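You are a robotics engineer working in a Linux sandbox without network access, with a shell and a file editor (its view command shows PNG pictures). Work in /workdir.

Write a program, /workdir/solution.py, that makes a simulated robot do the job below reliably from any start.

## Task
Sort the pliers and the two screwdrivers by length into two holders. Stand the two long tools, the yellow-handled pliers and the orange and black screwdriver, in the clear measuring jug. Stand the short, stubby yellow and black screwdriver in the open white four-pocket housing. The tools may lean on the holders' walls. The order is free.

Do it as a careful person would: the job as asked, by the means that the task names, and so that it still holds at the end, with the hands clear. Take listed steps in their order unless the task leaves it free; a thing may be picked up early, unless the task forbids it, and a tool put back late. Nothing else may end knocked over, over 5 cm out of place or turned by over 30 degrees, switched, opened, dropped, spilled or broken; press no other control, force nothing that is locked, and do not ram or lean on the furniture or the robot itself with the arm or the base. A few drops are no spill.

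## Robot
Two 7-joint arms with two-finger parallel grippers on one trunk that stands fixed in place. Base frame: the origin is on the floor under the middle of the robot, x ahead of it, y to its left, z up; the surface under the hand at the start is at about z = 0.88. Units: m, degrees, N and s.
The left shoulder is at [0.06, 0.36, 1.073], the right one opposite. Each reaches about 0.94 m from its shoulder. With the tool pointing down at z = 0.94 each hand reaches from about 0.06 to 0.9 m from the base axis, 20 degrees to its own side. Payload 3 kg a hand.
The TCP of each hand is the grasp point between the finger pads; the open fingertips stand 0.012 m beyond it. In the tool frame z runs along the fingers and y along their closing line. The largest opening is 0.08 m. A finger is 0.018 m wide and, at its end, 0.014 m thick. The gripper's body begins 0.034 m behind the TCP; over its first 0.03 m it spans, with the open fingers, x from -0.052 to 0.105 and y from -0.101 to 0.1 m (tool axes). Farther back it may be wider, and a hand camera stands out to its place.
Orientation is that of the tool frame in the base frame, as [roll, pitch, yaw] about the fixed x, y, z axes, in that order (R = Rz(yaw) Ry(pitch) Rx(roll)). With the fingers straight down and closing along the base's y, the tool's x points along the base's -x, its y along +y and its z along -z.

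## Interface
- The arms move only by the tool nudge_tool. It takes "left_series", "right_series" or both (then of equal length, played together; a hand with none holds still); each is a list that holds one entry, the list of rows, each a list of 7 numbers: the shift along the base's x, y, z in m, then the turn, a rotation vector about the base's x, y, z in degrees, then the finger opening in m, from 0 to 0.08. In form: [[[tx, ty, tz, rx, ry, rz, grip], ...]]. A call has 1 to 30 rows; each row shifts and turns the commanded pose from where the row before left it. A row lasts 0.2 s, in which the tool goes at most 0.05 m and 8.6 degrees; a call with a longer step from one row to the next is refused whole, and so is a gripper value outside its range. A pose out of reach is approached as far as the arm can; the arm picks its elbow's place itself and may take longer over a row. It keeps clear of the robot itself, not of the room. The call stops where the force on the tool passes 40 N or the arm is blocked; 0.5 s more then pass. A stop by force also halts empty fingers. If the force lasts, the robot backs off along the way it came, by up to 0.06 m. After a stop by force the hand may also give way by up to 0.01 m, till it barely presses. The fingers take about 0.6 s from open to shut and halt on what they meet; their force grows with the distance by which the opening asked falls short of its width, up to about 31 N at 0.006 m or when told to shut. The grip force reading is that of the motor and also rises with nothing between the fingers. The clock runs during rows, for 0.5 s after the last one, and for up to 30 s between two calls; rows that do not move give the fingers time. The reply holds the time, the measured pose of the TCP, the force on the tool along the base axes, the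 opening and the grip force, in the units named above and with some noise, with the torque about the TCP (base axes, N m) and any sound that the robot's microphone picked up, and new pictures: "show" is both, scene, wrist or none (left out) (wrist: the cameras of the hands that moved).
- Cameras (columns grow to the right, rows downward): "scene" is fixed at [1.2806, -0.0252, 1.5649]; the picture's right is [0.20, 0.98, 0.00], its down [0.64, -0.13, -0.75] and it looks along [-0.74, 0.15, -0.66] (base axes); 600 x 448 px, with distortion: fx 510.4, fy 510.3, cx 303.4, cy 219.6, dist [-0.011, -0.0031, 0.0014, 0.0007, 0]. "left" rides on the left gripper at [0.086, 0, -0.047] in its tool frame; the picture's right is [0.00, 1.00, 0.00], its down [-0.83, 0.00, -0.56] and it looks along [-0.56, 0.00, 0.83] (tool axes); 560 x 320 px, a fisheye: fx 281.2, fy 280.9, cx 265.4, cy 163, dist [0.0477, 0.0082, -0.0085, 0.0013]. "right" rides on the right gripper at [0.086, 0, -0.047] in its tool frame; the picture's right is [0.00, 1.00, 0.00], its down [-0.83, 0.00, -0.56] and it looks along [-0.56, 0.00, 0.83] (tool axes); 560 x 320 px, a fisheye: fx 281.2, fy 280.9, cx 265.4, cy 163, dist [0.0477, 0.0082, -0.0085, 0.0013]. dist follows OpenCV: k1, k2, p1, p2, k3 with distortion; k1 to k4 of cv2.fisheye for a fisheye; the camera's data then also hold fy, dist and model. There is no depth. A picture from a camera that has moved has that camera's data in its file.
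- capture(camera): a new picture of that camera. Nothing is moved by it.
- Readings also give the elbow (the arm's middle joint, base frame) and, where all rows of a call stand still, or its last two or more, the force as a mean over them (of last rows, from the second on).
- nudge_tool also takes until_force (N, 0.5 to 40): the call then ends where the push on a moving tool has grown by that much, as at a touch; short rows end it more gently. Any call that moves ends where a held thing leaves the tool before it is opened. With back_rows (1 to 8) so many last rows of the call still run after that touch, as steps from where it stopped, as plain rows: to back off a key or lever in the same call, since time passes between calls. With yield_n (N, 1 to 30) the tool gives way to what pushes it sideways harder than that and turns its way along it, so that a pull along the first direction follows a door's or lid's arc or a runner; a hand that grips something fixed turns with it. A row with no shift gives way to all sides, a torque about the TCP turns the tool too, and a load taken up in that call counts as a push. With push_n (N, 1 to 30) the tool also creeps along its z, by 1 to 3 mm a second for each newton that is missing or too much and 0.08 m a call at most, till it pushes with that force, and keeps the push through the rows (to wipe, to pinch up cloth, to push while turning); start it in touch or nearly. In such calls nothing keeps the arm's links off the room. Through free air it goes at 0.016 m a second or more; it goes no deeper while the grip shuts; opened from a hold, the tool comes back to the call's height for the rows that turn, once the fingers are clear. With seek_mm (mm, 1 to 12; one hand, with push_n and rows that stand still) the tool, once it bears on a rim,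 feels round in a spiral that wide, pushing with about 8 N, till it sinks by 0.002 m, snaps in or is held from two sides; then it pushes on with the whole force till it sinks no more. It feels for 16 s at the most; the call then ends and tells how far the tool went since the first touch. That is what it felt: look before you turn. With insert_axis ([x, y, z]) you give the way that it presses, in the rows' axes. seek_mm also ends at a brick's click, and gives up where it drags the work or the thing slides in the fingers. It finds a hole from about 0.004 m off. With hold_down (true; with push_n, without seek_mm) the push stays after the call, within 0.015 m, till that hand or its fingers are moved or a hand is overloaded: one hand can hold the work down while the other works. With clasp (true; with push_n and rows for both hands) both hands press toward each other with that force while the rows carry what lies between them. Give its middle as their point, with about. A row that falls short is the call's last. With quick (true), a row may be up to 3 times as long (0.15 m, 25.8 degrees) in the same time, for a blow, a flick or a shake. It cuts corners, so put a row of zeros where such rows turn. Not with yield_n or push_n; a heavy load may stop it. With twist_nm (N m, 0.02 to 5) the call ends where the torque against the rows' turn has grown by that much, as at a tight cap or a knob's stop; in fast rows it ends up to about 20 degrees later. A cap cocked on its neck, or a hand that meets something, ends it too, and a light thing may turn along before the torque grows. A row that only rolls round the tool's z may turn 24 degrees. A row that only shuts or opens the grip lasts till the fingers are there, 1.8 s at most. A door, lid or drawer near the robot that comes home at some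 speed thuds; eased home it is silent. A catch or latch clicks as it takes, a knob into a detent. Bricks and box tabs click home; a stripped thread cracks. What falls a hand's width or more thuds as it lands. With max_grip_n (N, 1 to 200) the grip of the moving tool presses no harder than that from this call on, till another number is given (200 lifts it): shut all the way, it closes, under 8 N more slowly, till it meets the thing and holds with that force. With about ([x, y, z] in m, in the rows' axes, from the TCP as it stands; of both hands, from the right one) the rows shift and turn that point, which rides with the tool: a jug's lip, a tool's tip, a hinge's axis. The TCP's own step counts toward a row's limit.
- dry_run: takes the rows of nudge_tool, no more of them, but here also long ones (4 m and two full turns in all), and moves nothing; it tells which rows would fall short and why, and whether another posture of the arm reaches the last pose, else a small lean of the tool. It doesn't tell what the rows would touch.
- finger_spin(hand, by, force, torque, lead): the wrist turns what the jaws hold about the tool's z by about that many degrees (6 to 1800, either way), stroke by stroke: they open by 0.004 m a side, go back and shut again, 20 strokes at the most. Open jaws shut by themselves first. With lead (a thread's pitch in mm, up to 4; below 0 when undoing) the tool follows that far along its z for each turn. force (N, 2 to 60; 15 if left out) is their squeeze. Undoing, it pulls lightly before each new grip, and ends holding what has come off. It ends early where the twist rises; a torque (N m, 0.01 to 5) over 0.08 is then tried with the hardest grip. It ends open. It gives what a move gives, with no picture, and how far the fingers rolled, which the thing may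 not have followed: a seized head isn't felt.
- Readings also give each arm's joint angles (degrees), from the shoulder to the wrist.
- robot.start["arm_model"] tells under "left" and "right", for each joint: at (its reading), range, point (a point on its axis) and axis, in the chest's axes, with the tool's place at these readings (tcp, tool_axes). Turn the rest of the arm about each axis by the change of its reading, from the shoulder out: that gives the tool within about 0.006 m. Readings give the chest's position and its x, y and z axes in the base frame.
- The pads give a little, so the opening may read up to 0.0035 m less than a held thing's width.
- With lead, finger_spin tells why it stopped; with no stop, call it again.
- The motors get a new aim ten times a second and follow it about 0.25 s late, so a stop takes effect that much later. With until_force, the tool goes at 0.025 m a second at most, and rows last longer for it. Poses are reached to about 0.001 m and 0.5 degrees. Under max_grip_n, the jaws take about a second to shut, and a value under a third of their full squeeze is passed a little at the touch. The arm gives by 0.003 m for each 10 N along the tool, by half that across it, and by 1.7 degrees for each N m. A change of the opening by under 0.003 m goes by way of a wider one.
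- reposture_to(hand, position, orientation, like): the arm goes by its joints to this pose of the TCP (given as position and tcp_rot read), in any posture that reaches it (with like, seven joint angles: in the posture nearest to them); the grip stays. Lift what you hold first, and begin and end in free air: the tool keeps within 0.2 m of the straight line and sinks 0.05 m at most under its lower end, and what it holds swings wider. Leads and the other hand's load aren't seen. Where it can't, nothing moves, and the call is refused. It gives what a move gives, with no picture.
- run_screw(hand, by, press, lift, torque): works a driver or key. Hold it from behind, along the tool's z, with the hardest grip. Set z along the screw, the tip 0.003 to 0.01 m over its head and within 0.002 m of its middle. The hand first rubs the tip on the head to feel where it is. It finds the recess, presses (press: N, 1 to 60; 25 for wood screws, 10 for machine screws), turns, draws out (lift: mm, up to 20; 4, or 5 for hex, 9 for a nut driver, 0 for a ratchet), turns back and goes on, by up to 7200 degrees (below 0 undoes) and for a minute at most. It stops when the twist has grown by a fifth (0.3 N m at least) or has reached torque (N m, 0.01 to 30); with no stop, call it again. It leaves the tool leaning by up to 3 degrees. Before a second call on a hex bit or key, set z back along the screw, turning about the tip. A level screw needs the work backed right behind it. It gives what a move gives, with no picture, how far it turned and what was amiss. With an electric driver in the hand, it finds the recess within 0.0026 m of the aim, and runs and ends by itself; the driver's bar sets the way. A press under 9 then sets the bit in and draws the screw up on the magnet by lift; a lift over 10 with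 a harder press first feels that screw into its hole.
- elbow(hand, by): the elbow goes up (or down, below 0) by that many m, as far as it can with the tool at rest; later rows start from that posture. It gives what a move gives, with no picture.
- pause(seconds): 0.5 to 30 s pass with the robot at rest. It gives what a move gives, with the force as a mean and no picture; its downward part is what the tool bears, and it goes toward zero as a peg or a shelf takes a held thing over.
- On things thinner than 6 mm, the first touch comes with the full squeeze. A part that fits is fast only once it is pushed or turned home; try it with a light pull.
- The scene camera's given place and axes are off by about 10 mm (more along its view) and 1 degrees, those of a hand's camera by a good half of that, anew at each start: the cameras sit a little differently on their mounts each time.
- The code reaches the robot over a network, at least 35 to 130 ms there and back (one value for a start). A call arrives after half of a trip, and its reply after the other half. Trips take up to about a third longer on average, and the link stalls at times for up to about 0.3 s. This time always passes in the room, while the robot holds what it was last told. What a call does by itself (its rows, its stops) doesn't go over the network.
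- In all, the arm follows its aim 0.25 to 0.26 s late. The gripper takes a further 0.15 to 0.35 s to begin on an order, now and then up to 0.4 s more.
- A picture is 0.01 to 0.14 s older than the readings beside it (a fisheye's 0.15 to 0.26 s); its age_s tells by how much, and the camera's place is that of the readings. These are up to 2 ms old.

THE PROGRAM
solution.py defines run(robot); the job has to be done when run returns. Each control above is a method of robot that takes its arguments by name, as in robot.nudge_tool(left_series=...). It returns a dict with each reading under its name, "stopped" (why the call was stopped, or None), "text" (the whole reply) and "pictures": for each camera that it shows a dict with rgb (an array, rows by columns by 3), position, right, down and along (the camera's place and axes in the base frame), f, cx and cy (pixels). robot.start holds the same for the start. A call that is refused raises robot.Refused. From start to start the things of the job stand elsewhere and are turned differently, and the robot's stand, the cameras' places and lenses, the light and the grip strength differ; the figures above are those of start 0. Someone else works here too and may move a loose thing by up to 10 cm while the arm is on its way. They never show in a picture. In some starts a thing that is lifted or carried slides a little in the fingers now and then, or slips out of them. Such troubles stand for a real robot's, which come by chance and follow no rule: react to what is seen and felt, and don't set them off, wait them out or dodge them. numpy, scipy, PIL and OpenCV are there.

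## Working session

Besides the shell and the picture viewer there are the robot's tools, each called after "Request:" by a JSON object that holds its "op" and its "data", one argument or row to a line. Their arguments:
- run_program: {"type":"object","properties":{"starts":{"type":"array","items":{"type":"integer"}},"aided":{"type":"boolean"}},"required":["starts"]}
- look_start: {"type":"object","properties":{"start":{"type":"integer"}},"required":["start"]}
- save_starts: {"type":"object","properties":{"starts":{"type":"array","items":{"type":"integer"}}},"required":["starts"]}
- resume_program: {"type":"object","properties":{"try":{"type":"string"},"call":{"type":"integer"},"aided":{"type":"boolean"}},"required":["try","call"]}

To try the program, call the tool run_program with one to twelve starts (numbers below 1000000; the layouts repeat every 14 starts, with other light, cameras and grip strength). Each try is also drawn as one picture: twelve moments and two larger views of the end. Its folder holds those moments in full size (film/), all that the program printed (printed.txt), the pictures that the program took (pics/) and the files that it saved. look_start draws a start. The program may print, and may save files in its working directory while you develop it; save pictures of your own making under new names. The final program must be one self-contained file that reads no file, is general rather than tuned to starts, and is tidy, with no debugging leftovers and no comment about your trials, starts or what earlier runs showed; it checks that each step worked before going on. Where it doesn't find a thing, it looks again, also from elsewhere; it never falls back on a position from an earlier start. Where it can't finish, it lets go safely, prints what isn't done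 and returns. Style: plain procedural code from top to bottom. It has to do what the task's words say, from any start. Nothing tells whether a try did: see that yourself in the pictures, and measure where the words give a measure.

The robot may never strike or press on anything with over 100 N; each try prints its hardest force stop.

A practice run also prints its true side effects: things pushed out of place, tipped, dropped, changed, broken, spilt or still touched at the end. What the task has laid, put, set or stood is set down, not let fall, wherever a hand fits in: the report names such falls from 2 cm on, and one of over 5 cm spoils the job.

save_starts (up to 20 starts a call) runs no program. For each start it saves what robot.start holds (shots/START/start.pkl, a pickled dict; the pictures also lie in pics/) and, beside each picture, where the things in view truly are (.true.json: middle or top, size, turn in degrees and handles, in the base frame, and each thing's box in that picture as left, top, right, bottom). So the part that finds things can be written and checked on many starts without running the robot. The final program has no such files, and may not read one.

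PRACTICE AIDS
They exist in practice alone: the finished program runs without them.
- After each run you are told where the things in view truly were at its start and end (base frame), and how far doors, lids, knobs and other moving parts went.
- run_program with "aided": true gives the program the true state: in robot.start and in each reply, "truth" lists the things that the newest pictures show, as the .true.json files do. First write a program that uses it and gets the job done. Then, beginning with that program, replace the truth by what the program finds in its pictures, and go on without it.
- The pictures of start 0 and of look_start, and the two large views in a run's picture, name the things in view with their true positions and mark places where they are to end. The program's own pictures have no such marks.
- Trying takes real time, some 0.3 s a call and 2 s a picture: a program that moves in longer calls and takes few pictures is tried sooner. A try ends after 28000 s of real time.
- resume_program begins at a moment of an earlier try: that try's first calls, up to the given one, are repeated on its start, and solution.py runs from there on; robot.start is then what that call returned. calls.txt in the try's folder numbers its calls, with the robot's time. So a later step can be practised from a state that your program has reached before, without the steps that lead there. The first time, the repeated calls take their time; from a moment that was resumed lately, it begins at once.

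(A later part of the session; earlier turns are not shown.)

Request:
{"op": "run_program", "data": {
  "starts": [112,113,114,115,116,117,118,119,121,122,123,125]
}}

```text
start 112: the program ran to its end; ended at 683 s after 402 calls; force stops 0; side effects: none; picture: runs/036_start112/film.png
truly, at the start (base frame, m): pliers middle [0.649, -0.206, 0.888], turned -163.0 degrees; jug top [0.705, 0.215, 0.884], turned -63.0 degrees; cross screwdriver middle [0.639, 0.454, 0.895], turned 136.0 degrees; stubby screwdriver middle [0.529, 0.132, 0.896], turned -35.0 degrees; housing top [0.789, 0.041, 0.884], turned 178.0 degrees; knurled terminal nut middle [0.855, -0.28, 0.946], turned -94.0 degrees; knurled terminal nut middle [0.865, -0.14, 0.946], turned -94.0 degrees; battery module middle [0.86, -0.21, 0.913], turned -94.0 degrees; measuring jug middle [0.712, 0.202, 0.952], turned -63.0 degrees; sponge middle [0.8, -0.425, 0.896]; module housing middle [0.789, 0.041, 0.905], turned 178.0 degrees; knurled terminal nut middle [0.804, 0.35, 0.946], turned -87.0 degrees; knurled terminal nut middle [0.796, 0.49, 0.946], turned -87.0 degrees; battery module middle [0.8, 0.42, 0.913], turned -87.0 degrees
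truly, at the end (base frame, m): pliers middle [0.699, 0.216, 0.966], turned -41.0 degrees; jug top [0.703, 0.202, 0.884], turned -53.0 degrees; cross screwdriver middle [0.697, 0.175, 0.985], turned 92.0 degrees; stubby screwdriver middle [0.716, 0.046, 0.921], turned -62.0 degrees; housing top [0.785, 0.042, 0.884], turned 178.0 degrees
truly, parts that move: emergency stop button slides from 0 (shut) to 8 (open) mm: 0 at the start, 0 to 0 on the way, 0 at the end; reset button slides from 0 (shut) to 3 (open) mm: -0 at the start, -0 to -0 on the way, -0 at the end; test button slides from 0 (shut) to 3 (open) mm: -0 at the start, -0 to -0 on the way, -0 at the end; probe switch turns from 0 (shut) to 90 (open) degrees: 0 at the start, 0 to 0 on the way, 0 at the end; test range dial turns from 0 (shut) to 90 (open) degrees: 0 at the start, 0 to 0 on the way, 0 at the end; tester power switch turns from 0 (shut) to 90 (open) degrees: 90 at the start, 90 to 90 on the way, 90 at the end; charge start button slides from 0 (shut) to 3 (open) mm: -0 at the start, -0 to -0 on the way, -0 at the end; charge mode dial turns from 0 (shut) to 90 (open) degrees: 0 at the start, 0 to 0 on the way, 0 at the end
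Slipped out of the left hand: the long screwdriver.
Not seen where expected: the stubby screwdriver.
Slipped out of the left hand: the long screwdriver.
No hand can take the stubby screwdriver from there.
No hand can take the stubby screwdriver from there.
No hand can take the stubby screwdriver from there.
No hand can take the stubby screwdriver from there.
Not done: stand the stubby screwdriver in the housing.
Done: stand the pliers in the jug.
Done: stand the long screwdriver in the jug.

start 113: the program ran to its end; ended at 664 s after 393 calls; force stops 0; side effects: none; picture: runs/036_start113/film.png
truly, at the start (base frame, m): pliers middle [0.565, -0.123, 0.888], turned -110.0 degrees; jug top [0.77, 0.1, 0.884], turned 90.0 degrees; cross screwdriver middle [0.575, 0.291, 0.895], turned -3.0 degrees; stubby screwdriver middle [0.556, 0.12, 0.896], turned -29.0 degrees; housing top [0.742, -0.088, 0.884], turned 127.0 degrees; module housing middle [0.742, -0.088, 0.905], turned 127.0 degrees; knurled terminal nut middle [0.796, 0.39, 0.946], turned -87.0 degrees; knurled terminal nut middle [0.865, -0.24, 0.946], turned -94.0 degrees; knurled terminal nut middle [0.804, 0.25, 0.946], turned -87.0 degrees; battery module middle [0.8, 0.32, 0.913], turned -87.0 degrees; measuring jug middle [0.77, 0.115, 0.952], turned 90.0 degrees; battery module middle [0.86, -0.31, 0.913], turned -94.0 degrees; knurled terminal nut middle [0.855, -0.38, 0.946], turned -94.0 degrees; tester power switch middle [0.97, 0.375, 0.93], turned to 90.0 degrees (shut 0.0, open 90.0); test range dial middle [0.97, 0.295, 0.93], turned to 0.0 degrees (shut 0.0, open 90.0); probe switch middle [0.97, 0.215, 0.93], turned to 0.0 degrees (shut 0.0, open 90.0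)
truly, at the end (base frame, m): pliers middle [0.795, 0.11, 0.968], turned 174.0 degrees; cross screwdriver middle [0.756, 0.095, 0.975], turned 88.0 degrees; stubby screwdriver middle [0.691, -0.033, 0.92], turned -112.0 degrees; housing top [0.735, -0.087, 0.884], turned 129.0 degrees
truly, parts that move: tester power switch turns from 0 (shut) to 90 (open) degrees: 90 at the start, 90 to 90 on the way, 90 at the end; test range dial turns from 0 (shut) to 90 (open) degrees: 0 at the start, 0 to 0 on the way, 0 at the end; probe switch turns from 0 (shut) to 90 (open) degrees: 0 at the start, 0 to 0 on the way, 0 at the end; emergency stop button slides from 0 (shut) to 8 (open) mm: 0 at the start, 0 to 0 on the way, 0 at the end; test button slides from 0 (shut) to 3 (open) mm: -0 at the start, -0 to -0 on the way, -0 at the end; reset button slides from 0 (shut) to 3 (open) mm: -0 at the start, -0 to -0 on the way, -0 at the end; right clamp arm turns from 0 (shut) to 85 (open) degrees: 0 at the start, 0 to 0 on the way, 0 at the end; air shut-off valve turns from 0 (shut) to 90 (open) degrees: 90 at the start, 90 to 90 on the way, 90 at the end
Shifted in the fingers: the stubby screwdriver.
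Slipped out of the right hand: the stubby screwdriver.
Not seen where expected: the stubby screwdriver.
Not seen where expected: the stubby screwdriver.
No hand can take the stubby screwdriver from there.
No hand can take the stubby screwdriver from there.
No hand can take the stubby screwdriver from there.
Not done: stand the stubby screwdriver in the housing.
Done: stand the pliers in the jug.
Done: stand the long screwdriver in the jug.

start 114: the program ran to its end; ended at 582 s after 355 calls; force stops 0; side effects: none; picture: runs/036_start114/film.png
truly, at the start (base frame, m): pliers middle [0.688, -0.216, 0.888], turned -114.0 degrees; jug top [0.82, 0.1, 0.884], turned 90.0 degrees; cross screwdriver middle [0.61, 0.308, 0.895], turned 104.0 degrees; stubby screwdriver middle [0.663, 0.149, 0.896], turned -17.0 degrees; housing top [0.915, -0.06, 0.884], turned -167.0 degrees; knurled terminal nut middle [0.915, -0.24, 0.946], turned -94.0 degrees; knurled terminal nut middle [0.846, 0.39, 0.946], turned -87.0 degrees; knurled terminal nut middle [0.854, 0.25, 0.946], turned -87.0 degrees; knurled terminal nut middle [0.905, -0.379, 0.946], turned -94.0 degrees; battery module middle [0.91, -0.31, 0.913], turned -94.0 degrees; battery module middle [0.85, 0.32, 0.913], turned -87.0 degrees; measuring jug middle [0.82, 0.115, 0.952], turned 90.0 degrees; module housing middle [0.915, -0.06, 0.905], turned -167.0 degrees
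truly, at the end (base frame, m): pliers middle [0.816, 0.08, 0.964], turned 32.0 degrees; jug top [0.818, 0.099, 0.884], turned 89.0 degrees; cross screwdriver middle [0.788, 0.094, 0.984], turned 10.0 degrees; stubby screwdriver middle [0.834, -0.102, 0.926], turned 57.0 degrees; housing top [0.91, -0.062, 0.884], turned -166.0 degrees
truly, parts that move: test button slides from 0 (shut) to 3 (open) mm: -0 at the start, -0 to -0 on the way, -0 at the end; reset button slides from 0 (shut) to 3 (open) mm: -0 at the start, -0 to -0 on the way, -0 at the end; emergency stop button slides from 0 (shut) to 8 (open) mm: 0 at the start, 0 to 0 on the way, 0 at the end; probe switch turns from 0 (shut) to 90 (open) degrees: 0 at the start, 0 to 0 on the way, 0 at the end; test range dial turns from 0 (shut) to 90 (open) degrees: 0 at the start, 0 to 0 on the way, 0 at the end; tester power switch turns from 0 (shut) to 90 (open) degrees: 90 at the start, 90 to 90 on the way, 90 at the end; right clamp arm turns from 0 (shut) to 85 (open) degrees: 0 at the start, 0 to 0 on the way, 0 at the end; charge start button slides from 0 (shut) to 3 (open) mm: -0 at the start, -0 to -0 on the way, -0 at the end
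Not seen where expected: the stubby screwdriver.
Slipped out of the left hand: the stubby screwdriver.
Slipped out of the right hand: the pliers.
Done: stand the stubby screwdriver in the housing.
Done: stand the pliers in the jug.
Done: stand the long screwdriver in the jug.

start 115: the program ran to its end; ended at 400 s after 241 calls; force stops 0; side effects: none; picture: runs/036_start115/film.png
truly, at the start (base frame, m): pliers middle [0.666, -0.25, 0.888], turned 145.0 degrees; jug top [0.936, 0.188, 0.884], turned 154.0 degrees; cross screwdriver middle [0.674, 0.38, 0.895], turned -10.0 degrees; stubby screwdriver middle [0.644, 0.157, 0.896], turned 19.0 degrees; housing top [0.829, 0.032, 0.884], turned 177.0 degrees; knurled terminal nut middle [0.915, -0.14, 0.946], turned -94.0 degrees; knurled terminal nut middle [0.905, -0.279, 0.946], turned -94.0 degrees; battery module middle [0.91, -0.21, 0.913], turned -94.0 degrees; module housing middle [0.829, 0.032, 0.905], turned 177.0 degrees; sponge middle [0.85, -0.425, 0.896]
truly, at the end (base frame, m): pliers middle [0.929, 0.211, 0.967], turned -33.0 degrees; jug top [0.935, 0.189, 0.884], turned 154.0 degrees; cross screwdriver middle [0.897, 0.194, 0.984], turned 41.0 degrees; stubby screwdriver middle [0.742, 0.018, 0.931], turned 54.0 degrees; housing top [0.825, 0.032, 0.884], turned 177.0 degrees
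truly, parts that move: emergency stop button slides from 0 (shut) to 8 (open) mm: 0 at the start, 0 to 0 on the way, 0 at the end; reset button slides from 0 (shut) to 3 (open) mm: -0 at the start, -0 to -0 on the way, -0 at the end; test button slides from 0 (shut) to 3 (open) mm: -0 at the start, -0 to -0 on the way, -0 at the end; probe switch turns from 0 (shut) to 90 (open) degrees: 0 at the start, 0 to 0 on the way, 0 at the end; test range dial turns from 0 (shut) to 90 (open) degrees: 0 at the start, 0 to 0 on the way, 0 at the end; tester power switch turns from 0 (shut) to 90 (open) degrees: 90 at the start, 90 to 90 on the way, 90 at the end; right clamp arm turns from 0 (shut) to 85 (open) degrees: 0 at the start, 0 to 0 on the way, 0 at the end; sprung test pins slides from 0 (shut) to 8 (open) mm: -0 at the start, -0 to -0 on the way, -0 at the end
Not seen where expected: the stubby screwdriver.
Done: stand the stubby screwdriver in the housing.
Done: stand the pliers in the jug.
Done: stand the long screwdriver in the jug.

start 116: the program ran to its end; ended at 640 s after 367 calls; force stops 0; side effects: none; picture: runs/036_start116/film.png
truly, at the start (base frame, m): pliers middle [0.618, -0.169, 0.888], turned 90.0 degrees; jug top [0.765, 0.124, 0.884], turned 42.0 degrees; cross screwdriver middle [0.577, 0.367, 0.895], turned -24.0 degrees; stubby screwdriver middle [0.566, 0.041, 0.896], turned 176.0 degrees; housing top [0.735, -0.104, 0.884], turned -72.0 degrees; measuring jug middle [0.776, 0.134, 0.952], turned 42.0 degrees; knurled terminal nut middle [0.804, 0.35, 0.946], turned -87.0 degrees; battery module middle [0.8, 0.42, 0.913], turned -87.0 degrees; module housing middle [0.735, -0.104, 0.905], turned -72.0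 degrees; knurled terminal nut middle [0.796, 0.49, 0.946], turned -87.0 degrees; knurled terminal nut middle [0.855, -0.279, 0.946], turned -94.0 degrees; knurled terminal nut middle [0.865, -0.14, 0.946], turned -94.0 degrees; battery module middle [0.86, -0.21, 0.913], turned -94.0 degrees; probe switch middle [0.97, 0.315, 0.93], turned to 0.0 degrees (shut 0.0, open 90.0); test button middle [0.976, 0.257, 0.93], slid to -0.0 (shut 0.0, open 0.003); sponge middle [0.8, -0.425, 0.896]
truly, at the end (base frame, m): pliers middle [0.741, 0.125, 0.966], turned 45.0 degrees; jug top [0.763, 0.123, 0.884], turned 43.0 degrees; cross screwdriver middle [0.788, 0.138, 0.985], turned -140.0 degrees; stubby screwdriver middle [0.713, -0.034, 0.92], turned -133.0 degrees; housing top [0.735, -0.1, 0.884], turned -73.0 degrees
truly, parts that move: probe switch turns from 0 (shut) to 90 (open) degrees: 0 at the start, 0 to 0 on the way, 0 at the end; test button slides from 0 (shut) to 3 (open) mm: -0 at the start, -0 to -0 on the way, -0 at the end; reset button slides from 0 (shut) to 3 (open) mm: -0 at the start, -0 to -0 on the way, -0 at the end; emergency stop button slides from 0 (shut) to 8 (open) mm: 0 at the start, 0 to 0 on the way, 0 at the end; test range dial turns from 0 (shut) to 90 (open) degrees: 0 at the start, 0 to 0 on the way, 0 at the end; tester power switch turns from 0 (shut) to 90 (open) degrees: 90 at the start, 90 to 90 on the way, 90 at the end; right clamp arm turns from 0 (shut) to 85 (open) degrees: 0 at the start, 0 to 0 on the way, 0 at the end; air shut-off valve turns from 0 (shut) to 90 (open) degrees: 90 at the start, 90 to 90 on the way, 90 at the end
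No hand can take the stubby screwdriver from there.
No hand can take the stubby screwdriver from there.
No hand can take the stubby screwdriver from there.
Not seen where expected: the stubby screwdriver.
No hand can take the stubby screwdriver from there.
Not done: stand the stubby screwdriver in the housing.
Done: stand the pliers in the jug.
Done: stand the long screwdriver in the jug.

start 117: the program ran to its end; ended at 830 s after 473 calls; force stops 0; side effects: none; picture: runs/036_start117/film.png
truly, at the start (base frame, m): pliers middle [0.508, -0.065, 0.888], turned -130.0 degrees; jug top [0.678, 0.129, 0.884], turned -4.0 degrees; cross screwdriver middle [0.545, 0.419, 0.895], turned -8.0 degrees; stubby screwdriver middle [0.468, 0.146, 0.896], turned -12.0 degrees; housing top [0.755, -0.005, 0.884], turned -176.0 degrees; measuring jug middle [0.693, 0.128, 0.952], turned -4.0 degrees; knurled terminal nut middle [0.754, 0.3, 0.946], turned -87.0 degrees; knurled terminal nut middle [0.746, 0.44, 0.946], turned -87.0 degrees; battery module middle [0.75, 0.37, 0.913], turned -87.0 degrees; module housing middle [0.755, -0.005, 0.905], turned -176.0 degrees; knurled terminal nut middle [0.815, -0.19, 0.946], turned -94.0 degrees; battery module middle [0.81, -0.26, 0.913], turned -94.0 degrees; knurled terminal nut middle [0.805, -0.33, 0.946], turned -94.0 degrees
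truly, at the end (base frame, m): pliers middle [0.695, 0.123, 0.967], turned -173.0 degrees; jug top [0.674, 0.109, 0.884], turned 2.0 degrees; cross screwdriver middle [0.667, 0.122, 0.976], turned -134.0 degrees; stubby screwdriver middle [0.681, -0.01, 0.919], turned -59.0 degrees; housing top [0.749, -0.003, 0.884], turned -176.0 degrees
truly, parts that move: emergency stop button slides from 0 (shut) to 8 (open) mm: 0 at the start, 0 to 0 on the way, 0 at the end; test button slides from 0 (shut) to 3 (open) mm: -0 at the start, -0 to -0 on the way, -0 at the end; reset button slides from 0 (shut) to 3 (open) mm: -0 at the start, -0 to -0 on the way, -0 at the end; probe switch turns from 0 (shut) to 90 (open) degrees: 0 at the start, 0 to 0 on the way, 0 at the end; test range dial turns from 0 (shut) to 90 (open) degrees: 0 at the start, 0 to 0 on the way, 0 at the end; tester power switch turns from 0 (shut) to 90 (open) degrees: 90 at the start, 90 to 90 on the way, 90 at the end; charge start button slides from 0 (shut) to 3 (open) mm: -0 at the start, -0 to -0 on the way, -0 at the end; test probe slides from 0 (shut) to 35 (open) mm: -0 at the start, -0 to -0 on the way, -0 at the end
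Slipped out of the left hand: the pliers.
Not seen where expected: the stubby screwdriver.
No hand can take the pliers from there.
Shifted in the fingers: the pliers.
The pliers did not go into the jug as expected.
Slipped out of the left hand: the long screwdriver.
No hand can take the stubby screwdriver from there.
No hand can take the stubby screwdriver from there.
No hand can take the stubby screwdriver from there.
Done: stand the stubby screwdriver in the housing.
Done: stand the pliers in the jug.
Done: stand the long screwdriver in the jug.

start 118: the program ran to its end; ended at 622 s after 359 calls; force stops 0; side effects: none; picture: runs/036_start118/film.png
truly, at the start (base frame, m): pliers middle [0.578, -0.327, 0.888], turned 132.0 degrees; jug top [0.79, 0.108, 0.884], turned -42.0 degrees; cross screwdriver middle [0.58, 0.28, 0.895], turned 53.0 degrees; stubby screwdriver middle [0.512, -0.059, 0.896], turned 63.0 degrees; housing top [0.731, -0.113, 0.884], turned 170.0 degrees; module housing middle [0.731, -0.113, 0.905], turned 170.0 degrees; knurled terminal nut middle [0.804, 0.25, 0.946], turned -87.0 degrees; measuring jug middle [0.801, 0.098, 0.952], turned -42.0 degrees; knurled terminal nut middle [0.865, -0.24, 0.946], turned -94.0 degrees; battery module middle [0.8, 0.32, 0.913], turned -87.0 degrees; knurled terminal nut middle [0.796, 0.39, 0.946], turned -87.0 degrees; knurled terminal nut middle [0.855, -0.379, 0.946], turned -94.0 degrees; battery module middle [0.86, -0.31, 0.913], turned -94.0 degrees
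truly, at the end (base frame, m): pliers middle [0.765, 0.116, 0.967], turned 15.0 degrees; jug top [0.79, 0.108, 0.884], turned -42.0 degrees; cross screwdriver middle [0.799, 0.081, 0.984], turned 66.0 degrees; stubby screwdriver middle [0.649, -0.111, 0.927], turned 46.0 degrees; housing top [0.727, -0.112, 0.884], turned 170.0 degrees
truly, parts that move: emergency stop button slides from 0 (shut) to 8 (open) mm: 0 at the start, 0 to 0 on the way, 0 at the end; test button slides from 0 (shut) to 3 (open) mm: -0 at the start, -0 to -0 on the way, -0 at the end; reset button slides from 0 (shut) to 3 (open) mm: -0 at the start, -0 to -0 on the way, -0 at the end; probe switch turns from 0 (shut) to 90 (open) degrees: 0 at the start, 0 to 0 on the way, 0 at the end; test range dial turns from 0 (shut) to 90 (open) degrees: 0 at the start, 0 to 0 on the way, 0 at the end; tester power switch turns from 0 (shut) to 90 (open) degrees: 90 at the start, 90 to 90 on the way, 90 at the end; air shut-off valve turns from 0 (shut) to 90 (open) degrees: 90 at the start, 90 to 90 on the way, 90 at the end; charge start button slides from 0 (shut) to 3 (open) mm: -0 at the start, -0 to -0 on the way, -0 at the end
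Slipped out of the left hand: the long screwdriver.
Slipped out of the left hand: the long screwdriver.
The fingers did not get down to the long screwdriver.
Done: stand the stubby screwdriver in the housing.
Done: stand the pliers in the jug.
Done: stand the long screwdriver in the jug.

start 119: the program ran to its end; ended at 748 s after 460 calls; force stops 0; side effects: none; picture: runs/036_start119/film.png
truly, at the start (base frame, m): pliers middle [0.648, -0.255, 0.888], turned 138.0 degrees; jug top [0.778, 0.143, 0.884], turned -113.0 degrees; cross screwdriver middle [0.598, 0.326, 0.895], turned -102.0 degrees; stubby screwdriver middle [0.482, 0.088, 0.896], turned 111.0 degrees; housing top [0.811, -0.057, 0.884], turned 11.0 degrees; knurled terminal nut middle [0.754, 0.3, 0.946], turned -87.0 degrees; measuring jug middle [0.772, 0.13, 0.952], turned -113.0 degrees; battery module middle [0.75, 0.37, 0.913], turned -87.0 degrees; knurled terminal nut middle [0.746, 0.44, 0.946], turned -87.0 degrees; knurled terminal nut middle [0.815, -0.19, 0.946], turned -94.0 degrees; reset button middle [0.968, 0.287, 1.044], slid to -0.0 (shut 0.0, open 0.003); probe switch middle [0.92, 0.265, 0.93], turned to 0.0 degrees (shut 0.0, open 90.0); knurled terminal nut middle [0.805, -0.33, 0.946], turned -94.0 degrees; battery module middle [0.81, -0.26, 0.913], turned -94.0 degrees; emergency stop button middle [0.99, 0.23, 1.07], slid to 0.0 (shut 0.0, open 0.008); test button middle [0.926, 0.207, 0.93], slid to -0.0 (shut 0.0, open 0.003)
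truly, at the end (base frame, m): pliers middle [0.798, 0.157, 0.967], turned -176.0 degrees; jug top [0.777, 0.143, 0.884], turned -113.0 degrees; cross screwdriver middle [0.775, 0.133, 0.975], turned 138.0 degrees; stubby screwdriver middle [0.738, -0.064, 0.915], turned -44.0 degrees; housing top [0.807, -0.056, 0.884], turned 10.0 degrees
truly, parts that move: reset button slides from 0 (shut) to 3 (open) mm: -0 at the start, -0 to -0 on the way, -0 at the end; probe switch turns from 0 (shut) to 90 (open) degrees: 0 at the start, 0 to 0 on the way, 0 at the end; emergency stop button slides from 0 (shut) to 8 (open) mm: 0 at the start, 0 to 0 on the way, 0 at the end; test button slides from 0 (shut) to 3 (open) mm: -0 at the start, -0 to -0 on the way, -0 at the end; test range dial turns from 0 (shut) to 90 (open) degrees: 0 at the start, 0 to 0 on the way, 0 at the end; air shut-off valve turns from 0 (shut) to 90 (open) degrees: 90 at the start, 90 to 90 on the way, 90 at the end; tester power switch turns from 0 (shut) to 90 (open) degrees: 90 at the start, 90 to 90 on the way, 90 at the end; charge start button slides from 0 (shut) to 3 (open) mm: -0 at the start, -0 to -0 on the way, -0 at the end
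Slipped out of the left hand: the stubby screwdriver.
Not seen where expected: the stubby screwdriver.
Slipped out of the right hand: the stubby screwdriver.
Slipped out of the left hand: the long screwdriver.
Done: stand the stubby screwdriver in the housing.
Done: stand the pliers in the jug.
Done: stand the long screwdriver in the jug.

start 121: the program ran to its end; ended at 715 s after 406 calls; force stops 0; side effects: none; picture: runs/036_start121/film.png
truly, at the start (base frame, m): pliers middle [0.602, -0.236, 0.888], turned 7.0 degrees; jug top [0.839, 0.152, 0.884], turned 92.0 degrees; cross screwdriver middle [0.474, 0.242, 0.895], turned 77.0 degrees; stubby screwdriver middle [0.502, -0.07, 0.896], turned 47.0 degrees; housing top [0.739, -0.04, 0.884], turned -152.0 degrees; module housing middle [0.739, -0.04, 0.905], turned -152.0 degrees; knurled terminal nut middle [0.815, -0.19, 0.946], turned -94.0 degrees; knurled terminal nut middle [0.754, 0.3, 0.946], turned -87.0 degrees; knurled terminal nut middle [0.805, -0.33, 0.946], turned -94.0 degrees; battery module middle [0.81, -0.26, 0.913], turned -94.0 degrees; battery module middle [0.75, 0.37, 0.913], turned -87.0 degrees; knurled terminal nut middle [0.746, 0.44, 0.946], turned -87.0 degrees
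truly, at the end (base frame, m): pliers middle [0.852, 0.134, 0.965], turned 107.0 degrees; jug top [0.841, 0.152, 0.884], turned 92.0 degrees; cross screwdriver middle [0.83, 0.144, 0.972], turned 100.0 degrees; stubby screwdriver middle [0.675, -0.093, 0.927], turned 80.0 degrees; housing top [0.735, -0.044, 0.884], turned -151.0 degrees
truly, parts that move: emergency stop button slides from 0 (shut) to 8 (open) mm: 0 at the start, 0 to 0 on the way, 0 at the end; test button slides from 0 (shut) to 3 (open) mm: -0 at the start, -0 to -0 on the way, -0 at the end; reset button slides from 0 (shut) to 3 (open) mm: -0 at the start, -0 to -0 on the way, -0 at the end; probe switch turns from 0 (shut) to 90 (open) degrees: 0 at the start, 0 to 0 on the way, 0 at the end; test range dial turns from 0 (shut) to 90 (open) degrees: 0 at the start, 0 to 0 on the way, 0 at the end; tester power switch turns from 0 (shut) to 90 (open) degrees: 90 at the start, 90 to 90 on the way, 90 at the end; charge start button slides from 0 (shut) to 3 (open) mm: -0 at the start, -0 to -0 on the way, -0 at the end; sprung test pins slides from 0 (shut) to 8 (open) mm: -0 at the start, -0 to -0 on the way, -0 at the end
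Slipped out of the right hand: the pliers.
Slipped out of the left hand: the pliers.
Slipped out of the left hand: the long screwdriver.
Slipped out of the left hand: the long screwdriver.
Done: stand the stubby screwdriver in the housing.
Done: stand the pliers in the jug.
Done: stand the long screwdriver in the jug.

start 122: the program ran to its end; ended at 527 s after 300 calls; force stops 0; side effects: none; picture: runs/036_start122/film.png
truly, at the start (base frame, m): pliers middle [0.561, -0.111, 0.888], turned -60.0 degrees; jug top [0.641, 0.124, 0.884], turned -84.0 degrees; cross screwdriver middle [0.589, 0.338, 0.895], turned 146.0 degrees; stubby screwdriver middle [0.492, 0.118, 0.896], turned -115.0 degrees; housing top [0.85, 0.072, 0.884], turned -79.0 degrees; knurled terminal nut middle [0.746, 0.44, 0.946], turned -87.0 degrees; knurled terminal nut middle [0.754, 0.3, 0.946], turned -87.0 degrees; battery module middle [0.75, 0.37, 0.913], turned -87.0 degrees; measuring jug middle [0.642, 0.11, 0.952], turned -84.0 degrees; knurled terminal nut middle [0.815, -0.19, 0.946], turned -94.0 degrees; tester power switch middle [0.92, 0.425, 0.93], turned to 90.0 degrees (shut 0.0, open 90.0); test range dial middle [0.92, 0.345, 0.93], turned to 0.0 degrees (shut 0.0, open 90.0); knurled terminal nut middle [0.805, -0.33, 0.946], turned -94.0 degrees; battery module middle [0.81, -0.26, 0.913], turned -94.0 degrees; reset button middle [0.968, 0.287, 1.044], slid to -0.0 (shut 0.0, open 0.003); probe switch middle [0.92, 0.265, 0.93], turned to 0.0 degrees (shut 0.0, open 90.0)
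truly, at the end (base frame, m): pliers middle [0.65, 0.147, 0.966], turned -111.0 degrees; jug top [0.642, 0.124, 0.884], turned -84.0 degrees; cross screwdriver middle [0.626, 0.148, 0.982], turned -98.0 degrees; stubby screwdriver middle [0.881, -0.006, 0.927], turned 153.0 degrees; housing top [0.852, 0.068, 0.884], turned -78.0 degrees
truly, parts that move: tester power switch turns from 0 (shut) to 90 (open) degrees: 90 at the start, 90 to 90 on the way, 90 at the end; test range dial turns from 0 (shut) to 90 (open) degrees: 0 at the start, 0 to 0 on the way, 0 at the end; reset button slides from 0 (shut) to 3 (open) mm: -0 at the start, -0 to -0 on the way, -0 at the end; probe switch turns from 0 (shut) to 90 (open) degrees: 0 at the start, 0 to 0 on the way, 0 at the end; emergency stop button slides from 0 (shut) to 8 (open) mm: 0 at the start, 0 to 0 on the way, 0 at the end; test button slides from 0 (shut) to 3 (open) mm: -0 at the start, -0 to -0 on the way, -0 at the end; charge start button slides from 0 (shut) to 3 (open) mm: -0 at the start, -0 to -0 on the way, -0 at the end; test probe slides from 0 (shut) to 35 (open) mm: -0 at the start, -0 to -0 on the way, -0 at the end
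Not seen where expected: the stubby screwdriver.
No hand can take the stubby screwdriver from there.
Done: stand the stubby screwdriver in the housing.
Done: stand the pliers in the jug.
Done: stand the long screwdriver in the jug.

start 123: the program ran to its end; ended at 477 s after 302 calls; force stops 0; side effects: none; picture: runs/036_start123/film.png
truly, at the start (base frame, m): pliers middle [0.613, -0.321, 0.888], turned 7.0 degrees; jug top [0.77, 0.15, 0.884], turned 90.0 degrees; cross screwdriver middle [0.554, 0.278, 0.895], turned 106.0 degrees; stubby screwdriver middle [0.573, -0.026, 0.896], turned 62.0 degrees; housing top [0.745, -0.025, 0.884], turned -156.0 degrees; measuring jug middle [0.77, 0.165, 0.952], turned 90.0 degrees; module housing middle [0.745, -0.025, 0.905], turned -156.0 degrees; knurled terminal nut middle [0.804, 0.3, 0.946], turned -87.0 degrees; knurled terminal nut middle [0.865, -0.19, 0.946], turned -94.0 degrees; knurled terminal nut middle [0.855, -0.33, 0.946], turned -94.0 degrees; battery module middle [0.86, -0.26, 0.913], turned -94.0 degrees; knurled terminal nut middle [0.796, 0.44, 0.946], turned -87.0 degrees; battery module middle [0.8, 0.37, 0.913], turned -87.0 degrees; sponge middle [0.8, -0.475, 0.896]
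truly, at the end (base frame, m): pliers middle [0.749, 0.154, 0.966], turned 5.0 degrees; jug top [0.769, 0.15, 0.884], turned 90.0 degrees; cross screwdriver middle [0.78, 0.159, 0.972], turned 171.0 degrees; stubby screwdriver middle [0.672, -0.076, 0.928], turned 76.0 degrees; housing top [0.737, -0.032, 0.884], turned -156.0 degrees
truly, parts that move: test button slides from 0 (shut) to 3 (open) mm: -0 at the start, -0 to -0 on the way, -0 at the end; emergency stop button slides from 0 (shut) to 8 (open) mm: 0 at the start, 0 to 0 on the way, 0 at the end; reset button slides from 0 (shut) to 3 (open) mm: -0 at the start, -0 to -0 on the way, -0 at the end; probe switch turns from 0 (shut) to 90 (open) degrees: 0 at the start, 0 to 0 on the way, 0 at the end; test range dial turns from 0 (shut) to 90 (open) degrees: 0 at the start, 0 to 0 on the way, 0 at the end; tester power switch turns from 0 (shut) to 90 (open) degrees: 90 at the start, 90 to 90 on the way, 90 at the end; right clamp arm turns from 0 (shut) to 85 (open) degrees: 0 at the start, 0 to 0 on the way, 0 at the end; air shut-off valve turns from 0 (shut) to 90 (open) degrees: 90 at the start, 90 to 90 on the way, 90 at the end
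The fingers did not get down to the pliers.
Done: stand the stubby screwdriver in the housing.
Done: stand the pliers in the jug.
Done: stand the long screwdriver in the jug.

start 125: the program ran to its end; ended at 496 s after 285 calls; force stops 0; side effects: none; picture: runs/036_start125/film.png
truly, at the start (base frame, m): pliers middle [0.648, -0.144, 0.888], turned 79.0 degrees; jug top [0.889, 0.148, 0.884], turned -14.0 degrees; cross screwdriver middle [0.646, 0.358, 0.895], turned -101.0 degrees; stubby screwdriver middle [0.604, 0.182, 0.896], turned 48.0 degrees; knurled terminal nut middle [0.804, 0.3, 0.946], turned -87.0 degrees; module housing middle [0.75, -0.07, 0.905], turned 90.0 degrees; battery module middle [0.8, 0.37, 0.913], turned -87.0 degrees; knurled terminal nut middle [0.796, 0.44, 0.946], turned -87.0 degrees; knurled terminal nut middle [0.865, -0.19, 0.946], turned -94.0 degrees; knurled terminal nut middle [0.855, -0.329, 0.946], turned -94.0 degrees; battery module middle [0.86, -0.26, 0.913], turned -94.0 degrees; measuring jug middle [0.903, 0.145, 0.952], turned -14.0 degrees
truly, at the end (base frame, m): pliers middle [0.981, -0.133, 0.905], turned -90.0 degrees; jug top [0.888, 0.15, 0.884], turned -12.0 degrees; cross screwdriver middle [0.882, 0.177, 0.983], turned -93.0 degrees; stubby screwdriver middle [0.765, 0.013, 0.927], turned -147.0 degrees; housing top [0.751, -0.065, 0.884], turned 90.0 degrees
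truly, parts that move: test button slides from 0 (shut) to 3 (open) mm: -0 at the start, -0 to -0 on the way, -0 at the end; emergency stop button slides from 0 (shut) to 8 (open) mm: 0 at the start, 0 to 0 on the way, 0 at the end; reset button slides from 0 (shut) to 3 (open) mm: -0 at the start, -0 to -0 on the way, -0 at the end; probe switch turns from 0 (shut) to 90 (open) degrees: 0 at the start, 0 to 0 on the way, 0 at the end; test range dial turns from 0 (shut) to 90 (open) degrees: 0 at the start, 0 to 0 on the way, 0 at the end; tester power switch turns from 0 (shut) to 90 (open) degrees: 90 at the start, 90 to 90 on the way, 90 at the end; right clamp arm turns from 0 (shut) to 85 (open) degrees: 0 at the start, 0 to 0 on the way, 0 at the end; charge start button slides from 0 (shut) to 3 (open) mm: -0 at the start, -0 to -0 on the way, -0 at the end
Slipped out of the left hand: the pliers.
No hand can take the pliers from there.
Not seen where expected: the long screwdriver.
No hand can take the pliers from there.
No hand can take the pliers from there.
No hand can take the pliers from there.
Done: stand the stubby screwdriver in the housing.
Not done: stand the pliers in the jug.
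Done: stand the long screwdriver in the jug.
```

```bash
cd /workdir && python3 dev/br.py 36; python3 dev/st.py 36
```

```text
112 (L0) 683.4s: c140p40 Slipped out of the left hand: the long. ; c184p55 Not seen where expected: the stubby. ; c249p73 Slipped out of the left hand: the long. ; c282p86 No hand can take the stubby from there. ; c282p86 push stubby False ; c302p89 No hand can take the stubby from there. ; c302p89 push stubby False ; c340p100 No hand can take the stubby from there. ; c340p100 push stubby False ; c371p113 No hand can take the stubby from there. ; c371p113 push stubby False ; c402p126 Not done: stand the stubby in the housing. || w0.34
113 (L1) 663.9s: c53p18 Shifted in the fingers: the stubby. ; c57p18 Slipped out of the right hand: the stubby. ; c168p57 Not seen where expected: the stubby. ; c212p72 Not seen where expected: the stubby. ; c246p85 No hand can take the stubby from there. ; c246p85 push stubby False ; c268p88 No hand can take the stubby from there. ; c268p88 push stubby False ; c304p99 No hand can take the stubby from there. ; c304p99 push stubby False ; c393p126 Not done: stand the stubby in the housing. || 
114 (L2) 581.6s: c44p15 Not seen where expected: the stubby. ; c90p30 Slipped out of the left hand: the stubby. ; c198p59 Slipped out of the right hand: the pliers. || p94:hold-jug 0.22/8
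115 (L3) 399.8s: c44p15 Not seen where expected: the stubby. || w0.38 w0.38
116 (L4) 640.4s: c197p62 No hand can take the stubby from there. ; c197p62 push stubby False ; c228p75 No hand can take the stubby from there. ; c228p75 push stubby False ; c259p88 No hand can take the stubby from there. ; c259p88 push stubby False ; c301p103 Not seen where expected: the stubby. ; c336p116 No hand can take the stubby from there. ; c336p116 push stubby False ; c367p129 Not done: stand the stubby in the housing. || 
117 (L5) 830.2s: c136p42 Slipped out of the left hand: the pliers. ; c180p57 Not seen where expected: the stubby. ; c214p70 No hand can take the pliers from there. ; c215p70 push pliers (right  ; c293p91 Shifted in the fingers: the pliers. ; c293p91 The pliers did not go into the jug as expected ; c353p109 Slipped out of the left hand: the long. ; c386p122 No hand can take the stubby from there. ; c386p122 push stubby False ; c407p125 No hand can take the stubby from there. ; c407p125 push stubby False ; c442p136 No hand can take the stubby from there. ; c442p136 push stubby False || p91:hold-jug 0.26/10
118 (L6) 621.5s: c119p37 Slipped out of the left hand: the long. ; c164p52 Slipped out of the left hand: the long. ; c232p70 The fingers did not get down to the long. || 
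119 (L7) 747.7s: c47p15 Slipped out of the left hand: the stubby. ; c108p32 Not seen where expected: the stubby. ; c174p50 Slipped out of the right hand: the stubby. ; c338p93 Slipped out of the left hand: the long. || p85:hold-jug 0.10/6 p117:hold-jug 0.14/5
121 (L9) 714.5s: c83p26 Slipped out of the right hand: the pliers. ; c149p44 Slipped out of the left hand: the pliers. ; c233p70 Slipped out of the left hand: the long. ; c282p85 Slipped out of the left hand: the long. || w0.34
122 (L10) 527.0s: c46p15 Not seen where expected: the stubby. ; c80p28 No hand can take the stubby from there. ; c81p28 push stubby (right  || 
123 (L11) 476.5s: c80p25 SHORT right (0.03475 0.4251) (-18.5 7.8 22 160 ; c81p26 The fingers did not get down to the pliers. || 
125 (L13) 496.1s: c104p29 Slipped out of the left hand: the pliers. ; c137p42 No hand can take the pliers from there. ; c137p42 push pliers None ; c156p45 Not seen where expected: the long. ; c190p58 No hand can take the pliers from there. ; c190p58 push pliers None ; c223p69 No hand can take the pliers from there. ; c223p69 push pliers None ; c254p82 No hand can take the pliers from there. ; c254p82 push pliers None ; c285p95 Not done: stand the pliers in the jug. || 
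```

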